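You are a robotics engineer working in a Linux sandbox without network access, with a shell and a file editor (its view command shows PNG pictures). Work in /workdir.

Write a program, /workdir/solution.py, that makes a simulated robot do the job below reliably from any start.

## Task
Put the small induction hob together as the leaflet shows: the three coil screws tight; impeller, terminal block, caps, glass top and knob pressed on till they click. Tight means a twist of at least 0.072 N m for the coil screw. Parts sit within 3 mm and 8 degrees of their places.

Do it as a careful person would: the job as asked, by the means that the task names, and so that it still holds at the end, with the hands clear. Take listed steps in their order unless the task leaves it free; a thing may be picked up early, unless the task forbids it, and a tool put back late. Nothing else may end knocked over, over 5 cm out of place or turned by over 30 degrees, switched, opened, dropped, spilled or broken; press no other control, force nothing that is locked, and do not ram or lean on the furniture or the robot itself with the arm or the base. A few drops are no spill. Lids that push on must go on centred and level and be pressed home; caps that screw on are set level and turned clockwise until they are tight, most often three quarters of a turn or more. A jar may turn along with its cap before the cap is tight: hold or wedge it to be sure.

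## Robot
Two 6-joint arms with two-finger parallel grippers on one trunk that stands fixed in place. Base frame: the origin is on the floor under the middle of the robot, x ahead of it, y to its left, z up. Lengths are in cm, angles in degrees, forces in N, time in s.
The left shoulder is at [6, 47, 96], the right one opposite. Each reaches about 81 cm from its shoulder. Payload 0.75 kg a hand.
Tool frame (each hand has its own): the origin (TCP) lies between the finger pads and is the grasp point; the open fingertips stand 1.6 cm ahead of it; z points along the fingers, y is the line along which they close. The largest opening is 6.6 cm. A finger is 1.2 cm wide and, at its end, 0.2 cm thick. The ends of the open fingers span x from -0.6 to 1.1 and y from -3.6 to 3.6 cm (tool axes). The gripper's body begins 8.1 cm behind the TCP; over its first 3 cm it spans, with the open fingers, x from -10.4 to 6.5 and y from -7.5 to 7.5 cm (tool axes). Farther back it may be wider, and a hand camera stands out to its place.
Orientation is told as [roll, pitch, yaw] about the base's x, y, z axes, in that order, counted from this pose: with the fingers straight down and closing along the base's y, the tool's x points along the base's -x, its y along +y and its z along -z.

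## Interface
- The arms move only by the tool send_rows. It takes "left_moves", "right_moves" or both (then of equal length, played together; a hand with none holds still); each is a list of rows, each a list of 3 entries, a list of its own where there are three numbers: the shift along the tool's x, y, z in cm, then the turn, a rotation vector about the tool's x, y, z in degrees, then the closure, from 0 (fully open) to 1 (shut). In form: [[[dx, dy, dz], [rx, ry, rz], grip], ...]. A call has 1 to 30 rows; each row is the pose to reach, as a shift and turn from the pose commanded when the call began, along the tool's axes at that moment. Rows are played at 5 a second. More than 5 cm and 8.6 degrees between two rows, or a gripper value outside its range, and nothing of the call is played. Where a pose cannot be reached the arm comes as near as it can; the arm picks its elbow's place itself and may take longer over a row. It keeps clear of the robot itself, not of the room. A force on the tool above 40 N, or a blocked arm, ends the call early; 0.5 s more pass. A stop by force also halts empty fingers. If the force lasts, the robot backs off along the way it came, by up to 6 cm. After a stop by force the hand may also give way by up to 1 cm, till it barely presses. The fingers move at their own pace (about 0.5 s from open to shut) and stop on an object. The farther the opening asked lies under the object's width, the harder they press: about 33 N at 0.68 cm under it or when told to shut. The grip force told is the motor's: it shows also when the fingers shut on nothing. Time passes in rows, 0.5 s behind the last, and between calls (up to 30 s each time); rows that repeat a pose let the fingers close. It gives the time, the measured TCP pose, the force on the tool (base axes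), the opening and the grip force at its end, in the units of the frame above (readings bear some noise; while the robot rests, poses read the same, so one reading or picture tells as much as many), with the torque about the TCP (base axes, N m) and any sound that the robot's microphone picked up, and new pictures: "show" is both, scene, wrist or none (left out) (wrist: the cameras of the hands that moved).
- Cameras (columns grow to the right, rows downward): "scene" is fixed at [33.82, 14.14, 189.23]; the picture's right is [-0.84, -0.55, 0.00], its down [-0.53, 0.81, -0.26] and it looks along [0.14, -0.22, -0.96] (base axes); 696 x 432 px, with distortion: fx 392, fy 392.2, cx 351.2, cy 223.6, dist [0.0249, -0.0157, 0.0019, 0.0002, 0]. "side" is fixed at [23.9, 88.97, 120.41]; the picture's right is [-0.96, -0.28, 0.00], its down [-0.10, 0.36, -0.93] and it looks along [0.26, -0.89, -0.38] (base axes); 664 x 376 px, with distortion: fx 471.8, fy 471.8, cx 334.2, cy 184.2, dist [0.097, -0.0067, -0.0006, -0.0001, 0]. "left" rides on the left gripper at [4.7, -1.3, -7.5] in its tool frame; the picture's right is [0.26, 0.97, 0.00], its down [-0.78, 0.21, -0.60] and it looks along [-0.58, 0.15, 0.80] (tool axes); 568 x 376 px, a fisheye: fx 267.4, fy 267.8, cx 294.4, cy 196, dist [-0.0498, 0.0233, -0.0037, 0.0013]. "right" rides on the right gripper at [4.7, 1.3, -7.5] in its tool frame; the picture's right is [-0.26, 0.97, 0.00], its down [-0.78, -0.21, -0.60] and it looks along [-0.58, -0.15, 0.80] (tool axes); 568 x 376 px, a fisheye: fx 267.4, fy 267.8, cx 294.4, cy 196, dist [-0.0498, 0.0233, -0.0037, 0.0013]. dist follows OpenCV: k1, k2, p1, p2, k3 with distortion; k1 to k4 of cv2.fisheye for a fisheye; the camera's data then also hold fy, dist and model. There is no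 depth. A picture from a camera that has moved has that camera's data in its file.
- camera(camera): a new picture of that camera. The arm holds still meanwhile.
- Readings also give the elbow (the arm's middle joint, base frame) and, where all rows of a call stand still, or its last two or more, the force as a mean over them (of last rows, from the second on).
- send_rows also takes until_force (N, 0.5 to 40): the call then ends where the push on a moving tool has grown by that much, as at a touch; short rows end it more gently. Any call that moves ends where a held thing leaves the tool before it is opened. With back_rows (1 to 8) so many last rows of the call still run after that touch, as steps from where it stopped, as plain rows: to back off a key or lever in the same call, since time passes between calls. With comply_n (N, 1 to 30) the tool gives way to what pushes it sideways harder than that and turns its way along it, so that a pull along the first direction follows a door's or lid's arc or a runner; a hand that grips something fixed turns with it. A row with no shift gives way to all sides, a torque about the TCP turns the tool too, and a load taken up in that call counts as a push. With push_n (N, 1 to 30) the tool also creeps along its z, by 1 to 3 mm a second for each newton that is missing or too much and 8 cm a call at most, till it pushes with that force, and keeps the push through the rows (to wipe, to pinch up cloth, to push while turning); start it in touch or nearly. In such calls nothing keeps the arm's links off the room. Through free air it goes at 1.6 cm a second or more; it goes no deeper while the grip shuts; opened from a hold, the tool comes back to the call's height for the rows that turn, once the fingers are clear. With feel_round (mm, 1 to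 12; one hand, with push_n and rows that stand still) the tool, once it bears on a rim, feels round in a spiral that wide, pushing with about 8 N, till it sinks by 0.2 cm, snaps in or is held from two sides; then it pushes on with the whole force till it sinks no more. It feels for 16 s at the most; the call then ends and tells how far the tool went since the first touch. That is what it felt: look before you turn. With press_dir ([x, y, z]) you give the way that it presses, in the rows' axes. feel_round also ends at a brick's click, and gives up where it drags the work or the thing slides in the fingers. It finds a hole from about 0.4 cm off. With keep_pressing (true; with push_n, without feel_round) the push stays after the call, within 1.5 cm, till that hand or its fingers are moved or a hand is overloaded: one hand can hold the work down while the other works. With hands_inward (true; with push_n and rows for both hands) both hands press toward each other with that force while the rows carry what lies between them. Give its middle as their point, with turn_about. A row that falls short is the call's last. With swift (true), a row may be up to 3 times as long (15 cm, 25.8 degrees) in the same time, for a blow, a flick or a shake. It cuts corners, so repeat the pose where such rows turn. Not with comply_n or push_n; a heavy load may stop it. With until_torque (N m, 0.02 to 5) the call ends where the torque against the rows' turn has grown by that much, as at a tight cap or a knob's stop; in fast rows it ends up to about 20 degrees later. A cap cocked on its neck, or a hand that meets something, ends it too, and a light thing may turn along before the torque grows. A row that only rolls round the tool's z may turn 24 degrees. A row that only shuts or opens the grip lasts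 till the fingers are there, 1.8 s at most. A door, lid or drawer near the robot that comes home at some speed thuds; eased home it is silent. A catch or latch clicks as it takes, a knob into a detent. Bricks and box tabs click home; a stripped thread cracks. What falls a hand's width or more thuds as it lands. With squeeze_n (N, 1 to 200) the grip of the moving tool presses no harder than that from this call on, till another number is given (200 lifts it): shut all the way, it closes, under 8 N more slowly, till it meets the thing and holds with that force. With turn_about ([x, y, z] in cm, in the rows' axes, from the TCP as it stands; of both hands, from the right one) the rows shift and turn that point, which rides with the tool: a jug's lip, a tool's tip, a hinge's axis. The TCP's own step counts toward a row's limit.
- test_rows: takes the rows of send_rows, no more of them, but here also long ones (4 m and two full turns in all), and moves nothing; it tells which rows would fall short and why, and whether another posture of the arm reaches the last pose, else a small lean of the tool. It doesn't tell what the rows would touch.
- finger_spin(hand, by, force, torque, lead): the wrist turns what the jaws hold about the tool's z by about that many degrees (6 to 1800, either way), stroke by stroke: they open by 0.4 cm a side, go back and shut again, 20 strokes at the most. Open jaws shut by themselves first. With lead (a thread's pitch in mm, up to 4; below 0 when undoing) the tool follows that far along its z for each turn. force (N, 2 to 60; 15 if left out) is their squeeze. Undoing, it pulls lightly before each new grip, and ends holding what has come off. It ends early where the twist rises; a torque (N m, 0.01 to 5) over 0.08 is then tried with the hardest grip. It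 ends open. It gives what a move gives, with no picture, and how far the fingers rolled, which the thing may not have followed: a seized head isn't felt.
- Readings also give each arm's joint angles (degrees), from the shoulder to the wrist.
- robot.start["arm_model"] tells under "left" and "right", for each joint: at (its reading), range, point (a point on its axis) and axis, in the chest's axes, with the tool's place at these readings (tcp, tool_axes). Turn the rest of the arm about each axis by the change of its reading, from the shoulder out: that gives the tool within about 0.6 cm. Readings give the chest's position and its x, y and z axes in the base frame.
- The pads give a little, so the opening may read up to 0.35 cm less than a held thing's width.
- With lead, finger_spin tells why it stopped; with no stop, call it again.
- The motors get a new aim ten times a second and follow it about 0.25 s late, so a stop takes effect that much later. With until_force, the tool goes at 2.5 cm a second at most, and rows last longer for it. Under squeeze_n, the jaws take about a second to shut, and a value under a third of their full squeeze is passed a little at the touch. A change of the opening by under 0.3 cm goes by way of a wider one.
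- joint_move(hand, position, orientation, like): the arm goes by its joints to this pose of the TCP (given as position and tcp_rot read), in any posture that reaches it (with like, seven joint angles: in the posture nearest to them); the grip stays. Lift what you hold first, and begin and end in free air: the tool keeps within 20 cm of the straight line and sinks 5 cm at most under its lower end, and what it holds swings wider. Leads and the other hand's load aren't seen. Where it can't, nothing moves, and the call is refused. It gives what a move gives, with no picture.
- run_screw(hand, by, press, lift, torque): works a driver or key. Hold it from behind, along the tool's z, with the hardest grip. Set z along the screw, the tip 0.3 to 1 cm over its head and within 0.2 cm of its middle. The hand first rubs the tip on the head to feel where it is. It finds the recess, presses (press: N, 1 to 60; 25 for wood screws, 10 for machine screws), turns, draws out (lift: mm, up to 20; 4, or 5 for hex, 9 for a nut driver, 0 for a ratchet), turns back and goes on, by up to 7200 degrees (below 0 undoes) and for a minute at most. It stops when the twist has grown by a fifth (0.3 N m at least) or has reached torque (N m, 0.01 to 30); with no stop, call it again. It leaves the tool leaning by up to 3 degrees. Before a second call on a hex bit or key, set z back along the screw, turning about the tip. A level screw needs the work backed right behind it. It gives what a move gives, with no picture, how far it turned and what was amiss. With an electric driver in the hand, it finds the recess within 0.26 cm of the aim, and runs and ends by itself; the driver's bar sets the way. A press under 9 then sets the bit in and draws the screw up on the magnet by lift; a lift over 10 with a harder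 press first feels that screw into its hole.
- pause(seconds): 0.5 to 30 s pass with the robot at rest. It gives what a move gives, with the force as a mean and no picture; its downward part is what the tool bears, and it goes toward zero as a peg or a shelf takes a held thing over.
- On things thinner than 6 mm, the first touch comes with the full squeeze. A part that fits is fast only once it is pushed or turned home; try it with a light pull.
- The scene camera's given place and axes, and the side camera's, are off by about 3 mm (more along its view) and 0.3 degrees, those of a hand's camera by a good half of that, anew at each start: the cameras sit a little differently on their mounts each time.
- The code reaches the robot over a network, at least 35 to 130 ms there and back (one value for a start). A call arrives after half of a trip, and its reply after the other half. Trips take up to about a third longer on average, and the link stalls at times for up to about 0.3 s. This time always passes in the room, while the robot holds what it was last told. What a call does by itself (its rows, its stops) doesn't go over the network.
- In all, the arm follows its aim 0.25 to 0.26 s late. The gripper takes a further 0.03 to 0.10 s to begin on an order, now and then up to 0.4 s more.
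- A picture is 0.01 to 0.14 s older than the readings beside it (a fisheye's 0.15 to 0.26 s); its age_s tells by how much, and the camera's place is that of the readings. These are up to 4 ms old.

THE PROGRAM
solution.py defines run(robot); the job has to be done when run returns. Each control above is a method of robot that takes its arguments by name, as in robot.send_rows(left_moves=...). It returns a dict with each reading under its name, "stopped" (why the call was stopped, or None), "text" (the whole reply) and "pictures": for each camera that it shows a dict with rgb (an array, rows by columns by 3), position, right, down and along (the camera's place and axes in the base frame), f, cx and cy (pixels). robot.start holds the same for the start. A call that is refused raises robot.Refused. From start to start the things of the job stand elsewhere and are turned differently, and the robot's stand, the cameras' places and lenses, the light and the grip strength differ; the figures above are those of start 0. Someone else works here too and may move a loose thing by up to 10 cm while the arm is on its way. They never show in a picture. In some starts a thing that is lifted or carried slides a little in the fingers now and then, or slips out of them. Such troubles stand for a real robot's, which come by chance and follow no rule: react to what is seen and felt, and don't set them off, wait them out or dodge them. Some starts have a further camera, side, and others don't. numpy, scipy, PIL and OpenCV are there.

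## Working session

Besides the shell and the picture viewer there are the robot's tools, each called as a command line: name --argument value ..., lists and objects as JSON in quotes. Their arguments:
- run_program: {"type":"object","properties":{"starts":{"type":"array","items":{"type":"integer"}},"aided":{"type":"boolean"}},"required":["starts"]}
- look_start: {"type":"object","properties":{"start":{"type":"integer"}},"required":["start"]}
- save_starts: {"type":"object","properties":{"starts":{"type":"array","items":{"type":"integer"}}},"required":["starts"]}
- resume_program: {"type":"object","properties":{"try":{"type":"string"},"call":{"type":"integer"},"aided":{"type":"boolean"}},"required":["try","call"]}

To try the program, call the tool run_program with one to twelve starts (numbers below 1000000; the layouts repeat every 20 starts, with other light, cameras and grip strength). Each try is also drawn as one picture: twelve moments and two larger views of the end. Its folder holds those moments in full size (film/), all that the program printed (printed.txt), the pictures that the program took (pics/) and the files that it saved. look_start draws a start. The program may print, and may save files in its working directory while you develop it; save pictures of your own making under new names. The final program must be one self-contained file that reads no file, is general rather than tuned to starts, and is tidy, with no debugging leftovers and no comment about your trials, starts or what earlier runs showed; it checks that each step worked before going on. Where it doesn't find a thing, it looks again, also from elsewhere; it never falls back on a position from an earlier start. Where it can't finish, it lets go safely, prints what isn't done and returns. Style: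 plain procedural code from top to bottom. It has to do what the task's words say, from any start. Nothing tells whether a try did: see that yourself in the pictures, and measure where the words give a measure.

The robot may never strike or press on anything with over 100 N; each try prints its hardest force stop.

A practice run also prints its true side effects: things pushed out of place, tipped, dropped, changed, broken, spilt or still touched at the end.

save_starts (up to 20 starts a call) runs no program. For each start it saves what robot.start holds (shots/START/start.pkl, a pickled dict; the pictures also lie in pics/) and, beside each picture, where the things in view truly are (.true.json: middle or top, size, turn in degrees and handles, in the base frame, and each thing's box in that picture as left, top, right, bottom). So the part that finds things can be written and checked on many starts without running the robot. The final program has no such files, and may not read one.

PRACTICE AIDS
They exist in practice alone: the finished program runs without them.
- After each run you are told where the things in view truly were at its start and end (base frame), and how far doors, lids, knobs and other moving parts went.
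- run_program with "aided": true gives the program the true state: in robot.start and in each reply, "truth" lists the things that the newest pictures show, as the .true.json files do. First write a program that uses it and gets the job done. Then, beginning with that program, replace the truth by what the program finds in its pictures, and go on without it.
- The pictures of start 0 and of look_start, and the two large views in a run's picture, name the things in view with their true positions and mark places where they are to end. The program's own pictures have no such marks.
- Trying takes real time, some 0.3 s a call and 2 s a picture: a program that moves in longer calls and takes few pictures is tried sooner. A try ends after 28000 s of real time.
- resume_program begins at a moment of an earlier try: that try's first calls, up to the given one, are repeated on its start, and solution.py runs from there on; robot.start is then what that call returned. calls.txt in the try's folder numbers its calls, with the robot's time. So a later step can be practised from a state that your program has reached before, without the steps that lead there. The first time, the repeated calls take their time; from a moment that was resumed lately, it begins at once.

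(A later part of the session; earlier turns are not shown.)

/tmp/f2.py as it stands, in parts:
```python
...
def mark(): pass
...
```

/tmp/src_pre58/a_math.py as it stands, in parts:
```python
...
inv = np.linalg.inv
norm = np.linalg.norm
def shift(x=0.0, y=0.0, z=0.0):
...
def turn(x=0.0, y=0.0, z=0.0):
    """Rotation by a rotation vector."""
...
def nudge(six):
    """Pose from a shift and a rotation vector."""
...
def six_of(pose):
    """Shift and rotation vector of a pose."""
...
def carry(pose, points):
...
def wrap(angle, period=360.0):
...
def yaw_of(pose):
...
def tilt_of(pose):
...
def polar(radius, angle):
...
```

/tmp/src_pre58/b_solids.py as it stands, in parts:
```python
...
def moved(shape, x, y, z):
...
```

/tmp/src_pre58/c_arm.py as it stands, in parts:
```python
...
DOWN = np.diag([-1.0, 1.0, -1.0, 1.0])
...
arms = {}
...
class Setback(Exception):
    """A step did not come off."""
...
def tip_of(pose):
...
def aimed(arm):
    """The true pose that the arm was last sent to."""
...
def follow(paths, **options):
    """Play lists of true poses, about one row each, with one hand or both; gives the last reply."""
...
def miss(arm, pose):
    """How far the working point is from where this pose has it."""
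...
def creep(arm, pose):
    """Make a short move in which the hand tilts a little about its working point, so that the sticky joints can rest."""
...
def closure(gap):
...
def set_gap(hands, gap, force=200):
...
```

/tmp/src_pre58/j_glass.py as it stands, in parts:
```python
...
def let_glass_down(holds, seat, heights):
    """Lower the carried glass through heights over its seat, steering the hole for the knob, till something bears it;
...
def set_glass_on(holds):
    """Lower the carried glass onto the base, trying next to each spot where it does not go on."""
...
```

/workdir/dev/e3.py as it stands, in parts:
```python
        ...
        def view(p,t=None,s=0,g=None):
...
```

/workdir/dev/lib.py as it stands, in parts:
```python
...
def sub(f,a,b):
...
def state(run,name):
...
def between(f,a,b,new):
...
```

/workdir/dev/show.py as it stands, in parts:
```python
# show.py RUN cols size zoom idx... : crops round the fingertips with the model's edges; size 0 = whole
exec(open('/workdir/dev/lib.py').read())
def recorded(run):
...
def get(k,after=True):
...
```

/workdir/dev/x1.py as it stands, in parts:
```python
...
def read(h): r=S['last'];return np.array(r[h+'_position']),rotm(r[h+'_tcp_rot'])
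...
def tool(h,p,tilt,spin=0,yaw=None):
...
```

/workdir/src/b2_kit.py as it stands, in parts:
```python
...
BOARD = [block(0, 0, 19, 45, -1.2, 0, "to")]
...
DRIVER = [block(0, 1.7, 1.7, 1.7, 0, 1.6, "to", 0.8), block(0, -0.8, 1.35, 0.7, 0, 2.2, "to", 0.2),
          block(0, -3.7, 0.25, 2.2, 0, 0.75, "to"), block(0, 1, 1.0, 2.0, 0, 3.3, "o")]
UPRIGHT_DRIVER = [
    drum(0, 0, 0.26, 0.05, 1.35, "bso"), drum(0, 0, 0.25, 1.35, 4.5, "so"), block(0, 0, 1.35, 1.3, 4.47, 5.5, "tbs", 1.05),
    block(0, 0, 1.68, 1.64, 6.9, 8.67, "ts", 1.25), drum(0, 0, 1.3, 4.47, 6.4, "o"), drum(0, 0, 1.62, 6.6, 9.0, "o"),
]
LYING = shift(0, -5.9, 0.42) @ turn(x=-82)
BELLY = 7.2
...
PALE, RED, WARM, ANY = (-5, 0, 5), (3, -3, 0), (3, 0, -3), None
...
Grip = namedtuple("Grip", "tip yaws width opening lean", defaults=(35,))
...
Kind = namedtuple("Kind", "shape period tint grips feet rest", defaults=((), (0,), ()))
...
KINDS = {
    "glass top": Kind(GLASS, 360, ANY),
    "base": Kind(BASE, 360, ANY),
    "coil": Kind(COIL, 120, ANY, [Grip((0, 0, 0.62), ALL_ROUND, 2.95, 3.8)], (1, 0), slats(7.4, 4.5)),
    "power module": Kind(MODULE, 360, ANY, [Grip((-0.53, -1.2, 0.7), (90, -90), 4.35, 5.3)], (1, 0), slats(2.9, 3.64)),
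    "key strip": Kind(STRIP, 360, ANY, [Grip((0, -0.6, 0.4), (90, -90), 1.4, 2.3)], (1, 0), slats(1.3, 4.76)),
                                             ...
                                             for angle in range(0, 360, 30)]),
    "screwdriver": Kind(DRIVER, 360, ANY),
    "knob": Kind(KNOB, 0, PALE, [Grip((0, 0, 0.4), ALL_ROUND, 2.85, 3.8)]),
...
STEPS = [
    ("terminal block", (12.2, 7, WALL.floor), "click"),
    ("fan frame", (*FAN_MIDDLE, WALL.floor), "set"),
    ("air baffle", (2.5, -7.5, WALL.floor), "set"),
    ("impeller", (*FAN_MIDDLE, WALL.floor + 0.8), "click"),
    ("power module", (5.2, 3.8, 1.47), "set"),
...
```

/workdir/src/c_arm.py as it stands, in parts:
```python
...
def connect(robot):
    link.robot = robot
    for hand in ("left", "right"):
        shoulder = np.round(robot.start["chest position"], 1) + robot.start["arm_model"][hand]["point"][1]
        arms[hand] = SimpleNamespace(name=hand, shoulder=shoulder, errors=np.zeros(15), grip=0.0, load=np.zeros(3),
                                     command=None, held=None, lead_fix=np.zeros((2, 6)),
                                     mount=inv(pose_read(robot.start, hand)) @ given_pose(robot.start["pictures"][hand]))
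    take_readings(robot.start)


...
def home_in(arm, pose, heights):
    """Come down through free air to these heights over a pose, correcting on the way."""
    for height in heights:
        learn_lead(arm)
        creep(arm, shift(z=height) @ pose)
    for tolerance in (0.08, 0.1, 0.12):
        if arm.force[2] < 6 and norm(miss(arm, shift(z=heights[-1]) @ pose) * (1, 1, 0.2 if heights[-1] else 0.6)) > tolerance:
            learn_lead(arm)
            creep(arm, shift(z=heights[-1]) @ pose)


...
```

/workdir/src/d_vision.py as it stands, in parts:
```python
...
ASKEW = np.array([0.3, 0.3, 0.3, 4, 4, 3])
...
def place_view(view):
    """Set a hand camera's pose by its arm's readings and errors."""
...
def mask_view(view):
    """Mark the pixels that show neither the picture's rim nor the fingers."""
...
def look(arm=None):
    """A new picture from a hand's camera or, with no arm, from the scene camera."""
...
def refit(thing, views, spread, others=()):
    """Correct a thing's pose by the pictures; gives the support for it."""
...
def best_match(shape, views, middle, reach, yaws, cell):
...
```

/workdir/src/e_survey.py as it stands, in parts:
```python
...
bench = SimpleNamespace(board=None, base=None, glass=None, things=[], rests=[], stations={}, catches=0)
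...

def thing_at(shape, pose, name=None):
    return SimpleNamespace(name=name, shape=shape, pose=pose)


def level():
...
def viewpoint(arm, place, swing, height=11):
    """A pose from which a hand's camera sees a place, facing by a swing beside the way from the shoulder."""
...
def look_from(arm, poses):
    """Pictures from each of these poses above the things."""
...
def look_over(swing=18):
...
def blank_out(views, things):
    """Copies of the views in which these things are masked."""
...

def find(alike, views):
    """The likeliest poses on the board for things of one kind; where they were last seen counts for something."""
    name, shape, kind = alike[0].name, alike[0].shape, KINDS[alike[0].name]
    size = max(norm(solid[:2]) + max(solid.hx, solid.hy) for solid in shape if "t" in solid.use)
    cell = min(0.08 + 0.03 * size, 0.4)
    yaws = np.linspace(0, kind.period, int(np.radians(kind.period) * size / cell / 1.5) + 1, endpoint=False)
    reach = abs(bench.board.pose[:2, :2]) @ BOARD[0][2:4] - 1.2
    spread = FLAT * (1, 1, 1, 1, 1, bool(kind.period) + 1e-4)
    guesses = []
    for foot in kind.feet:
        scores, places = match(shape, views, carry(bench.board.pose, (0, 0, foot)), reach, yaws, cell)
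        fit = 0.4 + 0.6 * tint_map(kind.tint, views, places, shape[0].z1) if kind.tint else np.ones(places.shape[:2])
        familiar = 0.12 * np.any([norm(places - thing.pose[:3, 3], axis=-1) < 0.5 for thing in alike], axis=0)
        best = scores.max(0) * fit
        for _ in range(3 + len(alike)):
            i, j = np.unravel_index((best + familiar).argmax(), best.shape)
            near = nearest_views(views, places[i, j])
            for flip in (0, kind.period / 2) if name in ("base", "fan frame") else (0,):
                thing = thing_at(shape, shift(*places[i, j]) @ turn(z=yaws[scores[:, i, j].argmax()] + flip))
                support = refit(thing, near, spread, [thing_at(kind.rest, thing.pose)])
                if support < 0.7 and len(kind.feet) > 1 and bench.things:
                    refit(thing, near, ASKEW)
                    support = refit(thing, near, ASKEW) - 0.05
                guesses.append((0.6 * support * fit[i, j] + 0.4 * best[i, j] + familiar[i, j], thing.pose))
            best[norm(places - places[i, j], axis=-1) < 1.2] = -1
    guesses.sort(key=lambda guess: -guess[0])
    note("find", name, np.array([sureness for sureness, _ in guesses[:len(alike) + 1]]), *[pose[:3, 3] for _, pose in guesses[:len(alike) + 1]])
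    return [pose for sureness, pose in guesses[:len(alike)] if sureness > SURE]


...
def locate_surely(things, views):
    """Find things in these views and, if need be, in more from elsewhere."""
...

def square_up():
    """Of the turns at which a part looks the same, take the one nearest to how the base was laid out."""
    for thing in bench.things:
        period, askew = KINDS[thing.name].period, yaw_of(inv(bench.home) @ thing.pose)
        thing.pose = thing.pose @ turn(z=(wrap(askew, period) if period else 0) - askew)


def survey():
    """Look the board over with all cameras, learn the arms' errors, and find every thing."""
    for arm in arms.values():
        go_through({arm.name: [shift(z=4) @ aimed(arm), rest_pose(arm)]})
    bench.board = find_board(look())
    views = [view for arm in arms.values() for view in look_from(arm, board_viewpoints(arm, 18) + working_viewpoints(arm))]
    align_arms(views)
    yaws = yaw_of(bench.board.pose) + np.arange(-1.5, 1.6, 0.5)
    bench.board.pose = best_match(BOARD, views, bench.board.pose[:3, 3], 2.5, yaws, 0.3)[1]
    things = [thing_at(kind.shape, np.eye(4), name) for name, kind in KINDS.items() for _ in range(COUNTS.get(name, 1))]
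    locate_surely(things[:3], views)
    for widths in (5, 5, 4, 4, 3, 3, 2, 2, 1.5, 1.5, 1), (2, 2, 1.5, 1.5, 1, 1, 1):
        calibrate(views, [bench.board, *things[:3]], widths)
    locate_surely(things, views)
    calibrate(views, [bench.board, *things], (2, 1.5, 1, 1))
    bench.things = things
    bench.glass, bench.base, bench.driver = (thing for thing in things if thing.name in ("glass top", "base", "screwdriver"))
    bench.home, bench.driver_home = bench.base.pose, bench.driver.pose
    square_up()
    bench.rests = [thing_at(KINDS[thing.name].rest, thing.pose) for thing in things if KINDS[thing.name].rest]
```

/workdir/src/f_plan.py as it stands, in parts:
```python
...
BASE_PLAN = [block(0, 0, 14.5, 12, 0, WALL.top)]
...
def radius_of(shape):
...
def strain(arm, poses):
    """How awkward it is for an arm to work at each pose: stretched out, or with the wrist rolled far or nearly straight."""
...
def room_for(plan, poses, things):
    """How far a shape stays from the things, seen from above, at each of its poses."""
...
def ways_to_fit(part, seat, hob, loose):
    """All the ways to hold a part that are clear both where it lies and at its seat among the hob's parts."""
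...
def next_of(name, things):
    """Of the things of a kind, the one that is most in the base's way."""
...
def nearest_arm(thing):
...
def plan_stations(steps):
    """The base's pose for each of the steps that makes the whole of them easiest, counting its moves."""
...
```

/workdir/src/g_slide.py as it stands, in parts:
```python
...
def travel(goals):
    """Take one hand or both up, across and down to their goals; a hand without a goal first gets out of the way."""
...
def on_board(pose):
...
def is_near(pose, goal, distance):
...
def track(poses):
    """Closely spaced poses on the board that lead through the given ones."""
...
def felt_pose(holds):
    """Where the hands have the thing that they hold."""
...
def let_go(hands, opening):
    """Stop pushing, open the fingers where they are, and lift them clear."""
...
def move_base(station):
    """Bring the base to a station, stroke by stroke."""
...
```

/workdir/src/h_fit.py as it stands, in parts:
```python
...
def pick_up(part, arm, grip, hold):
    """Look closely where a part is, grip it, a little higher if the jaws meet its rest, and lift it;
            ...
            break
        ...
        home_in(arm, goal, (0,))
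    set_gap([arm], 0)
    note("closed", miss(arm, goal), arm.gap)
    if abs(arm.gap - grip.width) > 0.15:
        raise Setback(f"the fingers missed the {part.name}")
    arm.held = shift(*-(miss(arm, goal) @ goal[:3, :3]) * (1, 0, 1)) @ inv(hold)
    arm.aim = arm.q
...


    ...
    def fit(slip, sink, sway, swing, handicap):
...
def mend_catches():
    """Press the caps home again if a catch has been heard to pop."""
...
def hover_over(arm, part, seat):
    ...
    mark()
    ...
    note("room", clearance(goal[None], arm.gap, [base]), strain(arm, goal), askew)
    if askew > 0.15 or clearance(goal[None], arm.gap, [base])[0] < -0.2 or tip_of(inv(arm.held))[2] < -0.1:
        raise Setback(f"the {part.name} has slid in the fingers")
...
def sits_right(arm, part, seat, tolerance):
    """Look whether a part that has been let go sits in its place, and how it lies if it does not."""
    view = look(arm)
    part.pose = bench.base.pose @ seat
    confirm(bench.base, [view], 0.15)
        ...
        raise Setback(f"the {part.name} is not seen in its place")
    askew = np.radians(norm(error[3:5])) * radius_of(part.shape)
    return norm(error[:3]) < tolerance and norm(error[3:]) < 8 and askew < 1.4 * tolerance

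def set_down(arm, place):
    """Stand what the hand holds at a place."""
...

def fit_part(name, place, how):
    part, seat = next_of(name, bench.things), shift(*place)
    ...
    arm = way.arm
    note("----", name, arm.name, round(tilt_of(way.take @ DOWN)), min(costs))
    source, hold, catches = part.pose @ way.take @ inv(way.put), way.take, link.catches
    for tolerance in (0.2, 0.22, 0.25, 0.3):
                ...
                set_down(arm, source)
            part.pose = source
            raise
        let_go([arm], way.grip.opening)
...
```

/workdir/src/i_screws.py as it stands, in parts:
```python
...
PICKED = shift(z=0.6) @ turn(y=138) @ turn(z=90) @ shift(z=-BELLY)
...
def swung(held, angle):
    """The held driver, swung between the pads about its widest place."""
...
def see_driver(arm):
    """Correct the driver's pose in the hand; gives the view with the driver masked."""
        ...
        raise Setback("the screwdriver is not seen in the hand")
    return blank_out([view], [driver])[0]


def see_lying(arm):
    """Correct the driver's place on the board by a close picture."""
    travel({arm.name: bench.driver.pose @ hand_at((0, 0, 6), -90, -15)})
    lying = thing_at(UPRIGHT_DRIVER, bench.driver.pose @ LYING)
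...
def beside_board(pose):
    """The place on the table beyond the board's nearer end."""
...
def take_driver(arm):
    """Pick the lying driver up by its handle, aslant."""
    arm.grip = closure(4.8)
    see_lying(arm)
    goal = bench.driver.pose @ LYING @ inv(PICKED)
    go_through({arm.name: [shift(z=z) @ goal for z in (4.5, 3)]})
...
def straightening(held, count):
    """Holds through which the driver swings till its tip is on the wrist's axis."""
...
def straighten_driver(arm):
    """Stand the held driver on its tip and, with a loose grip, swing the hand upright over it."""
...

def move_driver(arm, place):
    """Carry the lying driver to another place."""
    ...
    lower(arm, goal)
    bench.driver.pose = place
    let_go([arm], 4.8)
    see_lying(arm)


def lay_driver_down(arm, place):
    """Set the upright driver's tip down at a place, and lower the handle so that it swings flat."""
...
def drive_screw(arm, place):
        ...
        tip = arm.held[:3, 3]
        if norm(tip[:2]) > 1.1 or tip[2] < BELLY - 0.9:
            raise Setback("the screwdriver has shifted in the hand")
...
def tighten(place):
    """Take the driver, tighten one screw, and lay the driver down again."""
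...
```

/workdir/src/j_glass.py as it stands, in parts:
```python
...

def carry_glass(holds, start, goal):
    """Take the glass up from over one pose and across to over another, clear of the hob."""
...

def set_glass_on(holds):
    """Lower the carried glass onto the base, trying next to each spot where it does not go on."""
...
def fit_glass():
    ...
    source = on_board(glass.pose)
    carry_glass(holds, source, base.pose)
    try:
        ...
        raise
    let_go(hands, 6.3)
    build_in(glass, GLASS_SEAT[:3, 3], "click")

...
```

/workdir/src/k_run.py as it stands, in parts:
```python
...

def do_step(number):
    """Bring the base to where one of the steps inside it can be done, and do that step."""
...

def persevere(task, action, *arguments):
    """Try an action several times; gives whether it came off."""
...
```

View /tmp/a.png

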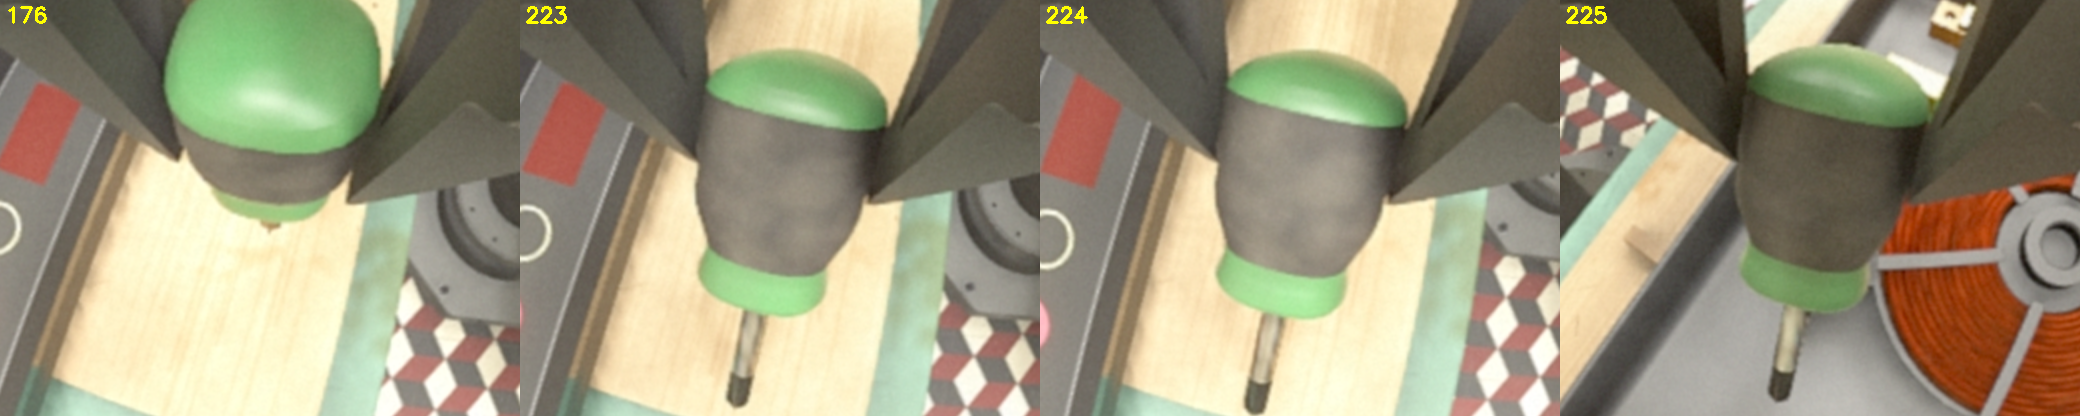

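```bash
cd /workdir && cut -c1-150 runs/061_start43/printed.txt | head -24; sed -n 405,436p runs/059_start45/notes.txt | grep -v confirm | cut -c1-140; cp -r src /tmp/src059; python - <<'E'
exec(open('/workdir/dev/lib.py').read())
sub('b2_kit.py','''"screwdriver": Kind(DRIVER, 360, ANY),''','''"screwdriver": Kind(DRIVER, 360, ANY, [Grip((0, 1.3, 0.6), (90, -90), 3.35, 4.6), Grip((0, -3, 0.35), (90, -90), 0.45, 1.4)]),''')
sub('c_arm.py','''        creep(arm, shift(z=height) @ pose)
    for tolerance''','''        creep(arm, shift(z=height) @ pose)
        if arm.force[2] > 10 and miss(arm, pose)[2] > height + 0.5:
            return
    for tolerance''')
sub('c_arm.py','''"""Come down through free air to these heights over a pose, correcting on the way."""''','''"""Come down to these heights over a pose, correcting on the way, unless something bars it."""''')
sub('c_arm.py','command=None, held=None, lead_fix','command=None, cargo=None, held=None, lead_fix')
sub('e_survey.py','''def thing_at(shape, pose, name=None):
    return SimpleNamespace(name=name, shape=shape, pose=pose)''','''def thing_at(shape, pose, name=None):
    """A thing; it counts as stray once it has fallen or been laid off the board."""
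    return SimpleNamespace(name=name, shape=shape, pose=pose, stray=False)''')
sub('e_survey.py','''def find(alike, views):''','''def search_steps(kind):
    """The size of the cells, and the yaws, in which a kind of thing is looked for."""
    size = max(norm(solid[:2]) + max(solid.hx, solid.hy) for solid in kind.shape if "t" in solid.use)
    cell = min(0.08 + 0.03 * size, 0.4)
    return cell, np.linspace(0, kind.period, int(np.radians(kind.period) * size / cell / 1.5) + 1, endpoint=False)


def find(alike, views):''')
sub('e_survey.py','''    size = max(norm(solid[:2]) + max(solid.hx, solid.hy) for solid in shape if "t" in solid.use)
    cell = min(0.08 + 0.03 * size, 0.4)
    yaws = np.linspace(0, kind.period, int(np.radians(kind.period) * size / cell / 1.5) + 1, endpoint=False)
''','''    cell, yaws = search_steps(kind)
''')
between('e_survey.py','def square_up','def survey','''def find_stray(thing, views):
    """Find a thing round where it last was, at any height and tilt, for it may lie on the hob or on the table."""
    cell, yaws = search_steps(KINDS[thing.name])
    fits = [(0.0, thing.pose)]
    for lean, ways in (0, [0]), (12, range(0, 360, 60)), (24, range(0, 360, 30)):
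        guesses = []
        for way in ways if max(fit[0] for fit in fits) < 0.7 else ():
            frame = shift(*thing.pose[:2, 3], level()) @ turn(*polar(lean, way))
            framed = [SimpleNamespace(**{**vars(view), "pose": inv(frame) @ view.pose}) for view in views]
            for height in np.arange(BOARD[0].z0, 6 + lean / 12, 0.6):
                score, pose = best_match(thing.shape, framed, np.array([0, 0, height]), 9, yaws, cell)
                guesses.append((score, frame @ pose))
        for _, pose in sorted(guesses, key=lambda guess: -guess[0])[:6]:
            guess = thing_at(thing.shape, pose)
            refit(guess, views, ASKEW)
            fits.append((refit(guess, views, ASKEW), guess.pose))
    support, pose = max(fits, key=lambda fit: fit[0])
    note("stray", thing.name, np.sort([fit[0] for fit in fits])[::-1], six_of(pose))
    if support > 0.5:
        thing.pose = pose
    return support > 0.5


def look_round(thing):
    """Close pictures of where a thing last was."""
    arm = nearest_arm(thing)
    return look_from(arm, [viewpoint(arm, thing.pose[:3, 3], swing, 15) for swing in (-45, -15, 15, 45)])


def square_up(poses):
    """Of the turns at which each thing looks the same, take the one nearest to its pose among these."""
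    for thing, pose in zip(bench.things, poses):
        period, askew = KINDS[thing.name].period, yaw_of(inv(pose) @ thing.pose)
        thing.pose = thing.pose @ turn(z=(wrap(askew, period) if period else 0) - askew)


''')
sub('e_survey.py','    square_up()\n','    square_up([bench.home] * len(things))\n')
# fitting
sub('h_fit.py','''    askew = np.radians(norm(error[3:5])) * radius_of(part.shape)
    return norm(error[:3]) < tolerance and norm(error[3:]) < 8 and askew < 1.4 * tolerance''','''    askew = np.radians(norm(error[3:5])) * radius_of(part.shape)
    return norm(error[:3]) < tolerance and norm(error[3:]) < (3 if KINDS[part.name].period else 8) and askew < 1.4 * tolerance''')
sub('h_fit.py','[base])[0] < -0.2 or','[base])[0] < -0.25 or')
between('h_fit.py','def fit_part','    note("----"','''def best_way(part, seat):
    """The easiest way to take a part from where it lies to a pose in the base's frame."""
    ways = ways_to_fit(part, seat, bench.base.shape, [bench.board, *bench.things, *bench.rests])
    costs = [way.cost + strain(way.arm, bench.base.pose @ seat @ way.put) for way in ways]
    if min(costs, default=np.inf) == np.inf:
        raise Setback(f"there is no way to get the {part.name} to its place")
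    return ways[np.argmin(costs)]


def fit_part(name, place, how):
    part, seat = next_of(name, bench.things), shift(*place)
    way = best_way(part, seat)
    arm = way.arm
''')
sub('h_fit.py',', min(costs))\n    source',', way.cost)\n    source')
sub('h_fit.py','''            part.pose = source
''','')
sub('h_fit.py','''    arm.held = shift(*-(miss(arm, goal) @ goal[:3, :3]) * (1, 0, 1)) @ inv(hold)''','''    arm.cargo, arm.held = part, shift(*-(miss(arm, goal) @ goal[:3, :3]) * (1, 0, 1)) @ inv(hold)''')
# driver
between('i_screws.py','    view = look(arm)\n    drivers','    return blank_out([view], [driver])','''    view, fits = look(arm), []
    for angle in sorted(range(-60, 61, 4), key=abs):
        if abs(angle) <= 16 or max(fit[0] for fit in fits) < 0.64:
            driver = thing_at(moved(UPRIGHT_DRIVER, 0, 0, -BELLY), view.tool.pose @ swung(arm.held, angle) @ shift(z=BELLY))
            fits.append((refit(driver, [view], (0.05, 0.25, 0.3, 2, 1, 1)), driver))
    support, driver = max(fits, key=lambda fit: fit[0])
    if support < 0.5:
        raise Setback("the screwdriver is not seen in the hand")
    arm.held = inv(view.tool.pose) @ driver.pose @ shift(z=-BELLY)
    note("driver", round(support, 2), arm.held[:3, 3], carry(arm.held, (0, 0, BELLY)), arm.gap)
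    mark()
''')
sub('i_screws.py','''    set_gap([arm], 0)
    if abs(arm.gap - 3.35) > 0.3:
        raise Setback("the fingers missed the screwdriver")
    arm.held = PICKED''','''    if miss(arm, goal)[2] > 0.5:
        raise Setback("the fingers find no room round the screwdriver")
    set_gap([arm], 0)
    if abs(arm.gap - 3.35) > 0.3:
        raise Setback("the fingers missed the screwdriver")
    arm.cargo, arm.held = bench.driver, PICKED''')
between('i_screws.py','def move_driver','def lay_driver_down','''def move_driver(place):
    """Carry the lying driver to another place, by its handle or else by its shank."""
    driver = bench.driver
    way = best_way(driver, inv(bench.base.pose) @ place)
    note("----", "driver", way.arm.name, round(tilt_of(way.take @ DOWN)), way.grip.width)
    pick_up(driver, way.arm, way.grip, way.take)
    set_down(way.arm, place)
    let_go([way.arm], way.grip.opening)
    driver.pose, driver.stray = place, True
    see_lying(way.arm)


''')
sub('i_screws.py','''    arm.grip = closure(4.8)
    see_lying(arm)
    goal''','''    see_lying(arm)
    goal''')
sub('i_screws.py','''    """Correct the driver's place on the board by a close picture."""
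''','''    """Correct the lying driver's place by a close picture."""
    arm.grip = closure(4.8)
''')
sub('i_screws.py','''    bench.driver.pose = place
    last =''','''    bench.driver.pose = place
    if arm.held[0, 3] > 1.3:
        straighten_driver(arm)
    last =''')
# glass
between('j_glass.py','def carry_glass','def set_glass_on','''def glass_height(holds):
    """How far the lower of the hands has the glass above the board."""
    return min(tip_of(arms[hand].pose)[2] - tip_of(hold)[2] for hand, hold in holds.items()) - level()


def carry_glass(holds, goal):
    """Take the glass up, step by step so that both hands keep level, and across to over a pose, clear of the hob."""
    for arm in arms.values():
        arm.aim, arm.load = arm.q, np.array([0, 0, 3.0])
    path = track([felt_pose(holds), goal])
    for height in np.arange(10, glass_height(holds) + 0.4, -1)[::-1]:
        follow({hand: [shift(z=height) @ path[0] @ hold] for hand, hold in holds.items()})
        note("lift", height, *[miss(arm, aimed(arm)) for arm in arms.values()], *[arm.force for arm in arms.values()])
        if glass_height(holds) < height - 1.8:
            raise Setback("the glass top does not come up")
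    follow({hand: shift(z=10) @ path @ hold for hand, hold in holds.items()})


def set_glass_down(holds, source):
    """Take the glass back to where it came from or, if one hand has lost it, let the other's end down where it is."""
    holds = {hand: hold for hand, hold in holds.items() if arms[hand].gap > 4}
    if len(holds) == 2 and not is_near(felt_pose(holds), source, 2):
        carry_glass(holds, source)
    if holds:
        bench.glass.pose = on_board(felt_pose(holds))
        let_glass_down(holds, bench.glass.pose, np.arange(glass_height(holds), -0.8, -0.25))


''')
between('j_glass.py','    carry_glass(holds, source, base.pose)','        raise\n    let_go(hands, 6.3)','''    try:
        carry_glass(holds, base.pose)
        set_glass_on(holds)
    except Setback:
        set_glass_down(holds, source)
''')
# run
between('k_run.py','def do_step','def persevere','''def station_for(number):
    if number not in bench.stations:
        bench.stations = dict(enumerate(plan_stations(STEPS[number:]), number))
        note("stations", *[six_of(station)[[0, 1, 5]].round() for station in bench.stations.values()])
    return bench.stations[number]


def do_step(number):
    """Do one of the steps inside the base, which is first moved to suit it unless the part has fallen onto it."""
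    name, place, how = STEPS[number]
    mend_catches()
    if how == "drive" and not is_near(bench.driver.pose, bench.driver_home, 1.6):
        put_driver_back()
    if room_for(BASE_PLAN, bench.base.pose[None], [next_of(name, bench.things)])[0] > -0.3:
        move_base(station_for(number))
    if how == "drive":
        tighten(place)
    else:
        fit_part(name, place, how)


def lay_driver_aside():
    move_driver(beside_board(bench.driver_home))


def put_driver_back():
    move_driver(bench.driver_home)


def withdraw():
    """Open the fingers and take both hands clear of everything."""
    for arm in arms.values():
        if arm.held is not None:
            arm.cargo.pose, arm.cargo.stray = arm.pose @ arm.held, KINDS[arm.cargo.name].period > 0
        let_go([arm], arm.gap + 0.9)
    if bench.board:
        travel({})


def take_stock():
    """After a setback: find out anew where everything is."""
    if bench.things:
        views, board, poses = look_over(), bench.board.pose, [thing.pose for thing in bench.things]
        refit(bench.board, views, (0.5, 0.5, 0.001, 0.001, 0.001, 1), bench.things)
        note("board", six_of(inv(board) @ bench.board.pose))
        for rest in bench.rests:
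            rest.pose = bench.board.pose @ inv(board) @ rest.pose
        for thing in bench.things:
            thing.stray = thing.stray and find_stray(thing, look_round(thing))
        views = blank_out(views, [thing for thing in bench.things if thing.stray])
        locate_surely([thing for thing in bench.things if not thing.stray], views)
        square_up(poses)
        bench.stations = {}


''')
E
cat > dev/t1.py <<'E'
exec(open('/workdir/dev/show.py').read())
note=print;mark=lambda:None
recorded('059:45')
for k in (223,224,225,176,177,183):
    v=get(k);look=lambda arm:v
    arm=v.arm;arm.held=straightening(PICKED,2)[-1];t=time.time()
    see_driver(arm);see_driver(arm);print(k,time.time()-t)
recorded('059:46')
V=[get(k) for k in (107,108,109,114,115)]
coil=[t for t in bench.things if t.name=='coil'][0];coil.pose=shift(56,-2,85)@turn(z=80)
t=time.time();print(find_stray(coil,V),time.time()-t)
for n in ('power module','key strip','fan frame','screwdriver','terminal block','air baffle'):
    t=time.time();print(find_stray(thing_at(KINDS[n].shape,shift(52,2,85),n),V),time.time()-t)
E
python dev/t1.py
```

```text
0  t 2424.6 tip [53.   38.4  76.41] miss [0.04 0.05 0.04] F [0.48 0.86 3.18] gap 4.98 23.3
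0  t 2424.6 tip [39.93 16.67 76.17] miss [ 0.09  0.08 -0.23] F [-3.81 -6.95  2.85] gap 4.97 22.9
1 1 t 2425.4 tip [53.17 38.72 77.55] miss [0.17 0.32 0.14] F [ 8.5  2.  -6.1] gap 4.98 23.5
    [ 0.48 -0.19  0.09 -0.25 -0.18  0.2 ] [0.02, -0.1, -0.03]
1 1 t 2425.4 tip [40.3  16.91 77.31] miss [0.37 0.23 0.14] F [-2.2 -2.5 -5.9] gap 4.98 23.3
    [-0.23  1.27 -2.83  0.45  1.48 -1.12] [-0.04, -0.07, 0.11]
2 2 t 2426.2 tip [53.09 38.52 78.4 ] miss [ 0.09  0.12 -0.01] F [ 9.8  0.3 -8.9] gap 4.98 22.9
    [ 0.23 -0.01  0.07 -0.22 -0.19  0.05] [0.17, -0.42, 0.09]
2 2 t 2426.2 tip [40.16 16.73 78.13] miss [ 0.23  0.06 -0.04] F [ 6.6 13.9 -6.2] gap 4.98 23.0
    [-0.22  0.57 -1.04  0.48  0.37 -0.94] [0.16, -0.06, 0.09]
3 3 t 2427.3 tip [52.98 38.57 79.45] miss [-0.02  0.17  0.03] F [ 6.5  0.8 -7.9] gap 4.98 23.2
    [ 0.29 -0.16  0.32 -0.2  -0.13  0.1 ] [0.1, -0.46, 0.21]
3 3 t 2427.3 tip [40.07 16.75 79.  ] miss [ 0.14  0.08 -0.17] F [ 5.  11.6 -6.3] gap 4.98 23.2
    [-0.14  0.59 -0.81  0.4   0.11 -0.7 ] [0.3, -0.07, 0.11]
4 4 t 2428.1 tip [53.06 38.61 80.59] miss [0.06 0.21 0.18] F [ 1.6  0.2 -6.9] gap 4.98 23.1
    [ 0.3  -0.23  0.1  -0.12  0.01 -0.11] [-0.09, -0.06, 0.08]
4 4 t 2428.1 tip [40.14 16.79 80.  ] miss [ 0.21  0.12 -0.17] F [ 1.1  1.8 -7.1] gap 4.98 22.7
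    [-0.19  0.84 -1.31  0.5   0.36 -0.88] [0.16, -0.2, 0.03]
5 5 t 2428.9 tip [53.07 38.61 81.66] miss [0.07 0.21 0.25] F [ 0.3 -0.3 -7.2] gap 4.98 23.0
    [ 0.31 -0.33  0.14 -0.14  0.01 -0.12] [-0.08, -0.12, 0.1]
5 5 t 2428.9 tip [40.18 16.8  81.08] miss [ 0.26  0.12 -0.09] F [ 0.5  1.9 -8.2] gap 4.97 22.8
    [-0.21  0.87 -1.53  0.47  0.55 -0.85] [0.16, -0.11, -0.01]
6 6 t 2429.7 tip [53.15 38.62 82.6 ] miss [0.15 0.22 0.19] F [ 3.5  0.6 -6.7] gap 4.98 23.1
    [ 0.26 -0.08 -0.28 -0.01  0.13 -0.15] [0.08, -0.16, 0.05]
1379 c973 v124 closed [-0.04 -0.08 -0.1 ] 1.12
1387 c977 v125 in hand 0.75 [ 0.01 -0.01 -0.01 -0.01 0.14 0. ] [0.75 0.63]
1389 c979 v126 in hand 0.76 [-0. -0.01 -0.01 -0.01 0.02 0. ] [0.76 0.65]
1389 c979 v126 room [0.17] 0.05275995316378442 0.0
1399 c991 v126 lowered 2.76 [0.04 0.02 0.01] [-7.5 -6. 6.2]
1403 c992 v126 seated [0.1 0.03 0.02]
1409 c997 v127 refit spring 0.78 [-0.01 -0.07 0.02 0.1 -0.9 0. ]
1409 c997 v127 sits 0.88 [-0.01 -0.07 0.02 0.1 -0.9 0. ]
1409 c997 v127 STATE t13 05:02:59 cpu 121
1409 c997 v127 ---- spring right 8 0.2
1415 c999 v128 refit spring 0.76 [ 0.04 -0.03 0. 0. 0. -0. ]
1420 c1004 v128 at grasp [0.07 0. 0.01] [-2. -0.4 2.4]
1421 c1005 v128 soft 1.19 5.8
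1422 c1006 v128 closed [ 0.1 0.07 -0.04] 1.12
1430 c1010 v129 in hand 0.73 [-0.14 -0.02 -0.01 -0.03 -0.11 -0. ] [0.73 0.62]
1432 c1012 v130 in hand 0.79 [-0.01 -0.01 0.01 -0.02 -0.24 0. ] [0.79 0.66]
1432 c1012 v130 room [0.24] 0.006385475622624079 0.0
1443 c1024 v130 lowered 4.11 [ 0.16 0.03 -0.05] [ 1.8 0.8 10.8]
1447 c1025 v130 seated [ 0.14 0.03 -0.04]
1452 c1030 v131 refit spring 0.74 [-0.01 -0.07 0.03 -0.37 -0.25 -0. ]
1452 c1030 v131 sits 0.84 [-0.01 -0.07 0.03 -0.37 -0.25 -0. ]
1452 c1030 v131 STATE t14 05:03:40 cpu 122
1452 c1030 v131 ---- coil right 35 4.9
1458 c1032 v132 refit coil 0.78 [ 0.01 0. 0.03 -0. -0. 0.08]
1466 c1040 v132 at grasp [0.14 0.14 0.29] [-4.9 -2.6 4.3]
1466 c1040 v132 SETBACK the fingers landed on the coil 
driver 0.67 [ 4.68 -0.    6.65] [ 0.62 -0.05  0.71] 3.33
driver 0.82 [ 5.16 -0.    6.96] [ 0.41 -0.02  1.55] 3.33
223 0.3966846466064453
driver 0.7 [4.84 0.   6.5 ] [ 0.65 -0.04  0.64] 3.33
driver 0.84 [ 5.37 -0.    6.78] [ 0.43 -0.02  1.53] 3.33
224 0.365175724029541
driver 0.7 [ 4.82 -0.02  6.94] [ 0.39 -0.02  1.27] 3.33
driver 0.78 [ 4.98 -0.02  7.09] [ 0.29 -0.01  1.62] 3.33
225 0.3994870185852051
driver 0.72 [-0.43 -0.05  7.6 ] [-0.24  0.06  0.41] 3.3
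driver 0.74 [-0.44 -0.05  7.6 ] [-0.23  0.06  0.4 ] 3.3
176 0.2476332187652588
driver 0.78 [-0.06  0.    7.58] [-0.24  0.05  0.39] 3.27
driver 0.81 [-0.07 -0.    7.57] [-0.24  0.05  0.37] 3.27
177 0.2735710144042969
driver 0.75 [-0.13 -0.05  7.58] [-0.26  0.02  0.39] 3.27
driver 0.72 [-0.13 -0.03  7.59] [-0.26  0.03  0.39] 3.27
183 0.3535442352294922
stray coil [0.75 0.75 0.75 0.75 0.75 0.64 0.  ] [54.57  2.92 79.14  3.4   1.1  99.53]
True 3.095229387283325
stray power module [0.39 0.39 0.38 0.38 0.38 0.38 0.37 0.37 0.37 0.37 0.36 0.36 0.35 0.35 0.35 0.34 0.34 0.34 0.  ] [ 48.5   10.11  74.81   0.16  -3.98 -89.29]
False 59.663431882858276
stray key strip [0.47 0.45 0.45 0.42 0.41 0.39 0.38 0.37 0.36 0.35 0.35 0.33 0.33 0.33 0.33 0.32 0.3  0.3  0.  ] [ 43.86   6.62  73.61   3.56   1.61 179.13]
False 41.375542879104614
stray fan frame [0.42 0.38 0.37 0.37 0.35 0.35 0.34 0.34 0.32 0.32 0.31 0.31 0.3  0.29 0.28 0.28 0.28 0.28 0.  ] [51.32  6.7  77.03 23.75 21.47  2.49]
False 33.60774207115173
stray screwdriver [0.57 0.57 0.56 0.55 0.54 0.53 0.52 0.52 0.51 0.51 0.51 0.51 0.5  0.5  0.5  0.47 0.45 0.43 0.  ] [43.69 10.37 76.41  1.42  2.6   2.24]
True 28.05553412437439
stray terminal block [0.65 0.62 0.55 0.5  0.5  0.47 0.45 0.45 0.45 0.45 0.44 0.44 0.44 0.42 0.42 0.39 0.38 0.38 0.  ] [47.39 11.92 76.53 -0.19 -0.22 89.83]
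True 20.055959939956665
stray air baffle [0.75 0.74 0.48 0.44 0.43 0.4  0.  ] [42.95 10.78 75.91 -1.19 10.65 -0.79]
True 0.7540097236633301
```

```bash
cd /workdir && cat > dev/t2.py <<'E'
exec(open('/workdir/dev/show.py').read())
note=print;mark=lambda:None
def up(d,V):
    g=thing_at(UPRIGHT_DRIVER,d.pose@LYING)
    for _ in range(2): s=refit(g,V,ASKEW)
    print('   upright',round(s,2),six_of(g.pose@inv(LYING)))
for run,ks in (('059:45',(226,227,229,238)),('059:46',(104,107,116,119)),('059:44',(128,129,132)),('059:37',(1,4,11,12))):
    recorded(run);V=[get(k) for k in ks]
    if run=='059:37':
        get(40);[place_view(v) or mask_view(v) for v in V]
    d=thing_at(DRIVER,shift(42,36,83),'screwdriver')
    t=time.time();print(find_stray(d,V),time.time()-t,level());up(d,V)
recorded('059:46')
V=[get(k) for k in (107,108,109,114,115)]
for p in ((52,2),(60,-5)):
    d=thing_at(DRIVER,shift(*p,85),'screwdriver');find_stray(d,V);up(d,V)
E
python dev/t2.py
```

```text
stray screwdriver [0.71 0.71 0.71 0.66 0.65 0.43 0.  ] [  42.02   31.13   75.39    3.58   -4.51 -158.79]
True 1.647749662399292 75.21166128111929
   upright 0.84 [  42.03   31.14   75.27    2.92    0.71 -158.7 ]
stray screwdriver [0.74 0.74 0.74 0.74 0.74 0.74 0.  ] [40.02 38.71 75.56  4.36 -0.84 -0.3 ]
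True 1.7017645835876465 75.20981614762522
   upright 0.8 [39.99 38.68 75.34  0.53  0.24 -0.1 ]
stray screwdriver [0.64 0.62 0.61 0.61 0.61 0.6  0.6  0.59 0.59 0.59 0.58 0.57 0.57 0.56 0.55 0.52 0.49 0.45 0.  ] [39.65 39.12 76.1  20.89  0.97 -0.96]
True 27.278414249420166 75.29868885870214
   upright 0.59 [39.62 39.69 75.16  9.    1.69 -0.42]
stray screwdriver [0.69 0.69 0.69 0.69 0.68 0.68 0.68 0.68 0.68 0.68 0.68 0.67 0.63 0.43 0.42 0.39 0.39 0.33 0.  ] [39.39 38.66 75.36  2.79  6.2   0.16]
True 27.67558264732361 75.1148818042774
   upright 0.76 [39.34 38.61 75.25 -0.66  8.07  0.75]
stray screwdriver [0.57 0.57 0.56 0.55 0.54 0.53 0.52 0.52 0.51 0.51 0.51 0.51 0.5  0.5  0.5  0.47 0.45 0.43 0.  ] [43.69 10.37 76.41  1.42  2.6   2.24]
   upright 0.49 [43.92 10.46 76.3  -1.9   2.91 -0.61]
stray screwdriver [0.56 0.54 0.51 0.5  0.48 0.48 0.47 0.47 0.46 0.45 0.45 0.45 0.44 0.43 0.41 0.41 0.41 0.39 0.  ] [ 62.88 -14.63  79.06   4.43   7.57 -89.13]
   upright 0.42 [ 62.59 -13.44  77.66  -6.97  14.8  -82.47]
```

```bash
cd /workdir && python - <<'E'
exec(open('/workdir/dev/lib.py').read())
sub('e_survey.py','''    fits = [(0.0, thing.pose)]
''','''    shape, lie = (UPRIGHT_DRIVER, LYING) if thing is bench.driver else (thing.shape, np.eye(4))
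    fits = [(0.0, thing.pose)]
''')
sub('e_survey.py','guess = thing_at(thing.shape, pose)','guess = thing_at(shape, pose @ lie)')
sub('e_survey.py','ASKEW), guess.pose))','ASKEW), guess.pose @ inv(lie)))')
sub('e_survey.py','support > 0.5','support > 0.52')
sub('k_run.py','KINDS[arm.cargo.name].period > 0','radius_of(arm.cargo.shape) > 4')
sub('e_survey.py','"""A thing; it counts as stray once it has fallen or been laid off the board."""','"""A thing; a large one counts as stray once it may lie elsewhere than on the board."""')
sub('i_screws.py','tip[2] < BELLY - 0.9:','abs(tip[2] - BELLY - 0.1) > 1:')
E
cat > dev/t3.py <<'E'
exec(open('/workdir/dev/show.py').read())
note=print;mark=lambda:None
def tr(p,seat,t):
    try:
        w=best_way(p,seat);print(t,w.arm.name,w.grip.width,round(tilt_of(w.take@DOWN)),round(yaw_of(w.take@DOWN)),round(w.cost,2),strain(w.arm,bench.base.pose@seat@w.put),room_for(BASE_PLAN, bench.base.pose[None], [p]))
    except Setback as e: print(t,e)
state('059:37','t23');d=bench.driver;H=bench.driver_home;B=inv(bench.base.pose)
tr(d,B@beside_board(H),'aside');d.pose=beside_board(H);tr(d,B@H,'back')
state('059:37','t27');d=bench.driver;B=inv(bench.base.pose);tr(d,B@H,'back')
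state('059:45','t20');d=bench.driver;H=bench.driver_home;bench.base.pose=shift(53.7,8.5,75.2)@turn(z=90);B=inv(bench.base.pose)
d.pose=shift(42,31.1,75.2)@turn(z=-158.7);tr(d,B@H,'45')
for y in range(0,360,45):
    d.pose=shift(50,11,79.5)@turn(z=y);tr(d,B@H,f'hob {y}')
    d.pose=shift(42,48,74)@turn(z=y);tr(d,B@H,f'table {y}')
d.pose=shift(43,38,75.2);tr(d,B@H,'glass')
state('059:46','t14');c=next_of('coil',bench.things);bench.base.pose=shift(54.36,-.3,75.22)@turn(z=90);seat=shift(2.5,0,3.6)
tr(c,seat,'coil')
for p in ((54.57,2.92,79.14,3.4,1.1,99.5),(58,-8,79.5,10,0,60),(61,-16,78,20,0,30),(62,-21,76,5,5,10)):
    c.pose=nudge(np.array(p));tr(c,seat,p)
for i,(n,pl,how) in enumerate(STEPS):
    if how!='drive':
        state('059:37',f't{i+3}');b=bench.base.pose;state('059:37',f't{i+2}');bench.base.pose=b
        for t in bench.things:
            if t is not bench.base: t.shape=KINDS[t.name].shape
        tr(next_of(n,bench.things),shift(*pl),n)
E
python dev/t3.py; grep -e ---- runs/059_start37/notes.txt | cut -d' ' -f5- | tr '\n' ';'
```

```text
aside left 0.45 0 -90 0.25 0.40316361261719713 [inf]
back left 0.45 0 -90 0.4 0.22825951202214215 [inf]
back left 0.45 0 -90 0.42 0.22825951202214204 [inf]
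45 left 0.45 8 90 0.32 0.5550342731617057 [inf]
hob 0 left 3.35 8 -90 0.39 0.30716330872178 [-10.]
table 0 there is no way to get the screwdriver to its place
hob 45 left 3.35 8 -90 0.2 0.30716330872178 [-11.95]
table 45 left 3.35 0 -90 0.1 0.27380961475659066 [inf]
hob 90 left 3.35 8 -90 0.28 0.30716330872178 [-11.93]
table 90 left 3.35 0 -90 0.0 0.27380961475659066 [inf]
hob 135 left 3.35 0 -90 1.34 0.27380961475659066 [-10.27]
table 135 left 3.35 20 -90 2.89 0.3619995384162571 [inf]
hob 180 left 0.45 8 90 0.33 0.5550342731617057 [-10.]
table 180 left 0.45 0 -90 0.31 0.22876673745314927 [inf]
hob 225 left 0.45 8 90 0.2 0.5550342731617057 [-11.55]
table 225 left 0.45 8 90 0.36 0.5550342731617057 [inf]
hob 270 left 0.45 8 90 0.28 0.5550342731617057 [-11.7]
table 270 left 0.45 8 90 0.77 0.5550342731617057 [inf]
hob 315 left 0.45 0 -90 1.29 0.22876673745314927 [-11.3]
table 315 left 0.45 8 90 0.38 0.5550342731617057 [inf]
glass there is no way to get the screwdriver to its place
coil right 2.95 35 -30 4.42 1.4954707577512347 [2.07]
(54.57, 2.92, 79.14, 3.4, 1.1, 99.5) left 2.95 30 -135 3.48 0.32076630064267725 [-11.96]
(58, -8, 79.5, 10, 0, 60) right 2.95 35 -60 4.07 1.5445536688937773 [-11.93]
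(61, -16, 78, 20, 0, 30) there is no way to get the coil to its place
(62, -21, 76, 5, 5, 10) right 2.95 35 -30 3.96 1.4954707577512347 [-0.99]
terminal block right 3.55 8 0 0.21 0.8840173065522375 [inf]
fan frame right 0.25 25 60 2.95 0.5880452713949236 [inf]
air baffle right 0.2 14 90 0.95 0.6491042819401247 [inf]
impeller right 2.3 0 0 0.09 0.08844778587017141 [inf]
power module right 4.35 30 90 3.02 1.4897293974658297 [0.48]
key strip left 1.4 14 -90 0.89 0.11586605017482172 [3.17]
cap left 1.1 0 -45 0.0 0.0016013679409591143 [4.03]
cap left 1.1 14 -15 0.65 0.4442102768505289 [3.9]
cap left 1.1 8 -30 0.2 0.22888066529597678 [1.88]
cap left 1.1 0 -30 0.0 0.03542756679943448 [inf]
spring right 1.1 0 15 0.0 0.12751869346215683 [inf]
spring right 1.1 8 15 0.2 0.012239843855585323 [inf]
coil right 2.95 35 -30 4.16 0.9358411123972339 [1.79]
screw right 0.8 14 45 0.61 0.5195958327049514 [inf]
screw right 0.8 14 15 0.63 0.0011974368811313518 [inf]
screw right 0.8 14 0 0.68 0.7103474426007277 [inf]
sensor holder right 1.5 30 60 2.98 0.5662604480707276 [inf]
heat sensor right 1.45 30 90 3.08 0.5979468657190681 [inf]
terminal block right 8 1.09;fan frame right 25 3.5;air baffle right 14 1.59;impeller right 0 0.17;power module right 30 4.54;key strip left 14 1.0;cap left 0 0.0;cap left 14 1.04;cap left 8 0.47;cap left 0 0.04;spring right 0 0.11;spring right 8 0.21;coil right 35 5.09;screw right 14 1.12;screw right 14 0.63;screw right 14 1.41;sensor holder right 30 3.47;heat sensor right 30 3.68;heat sensor right 30 3.67;knob right 0 0.11;
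```

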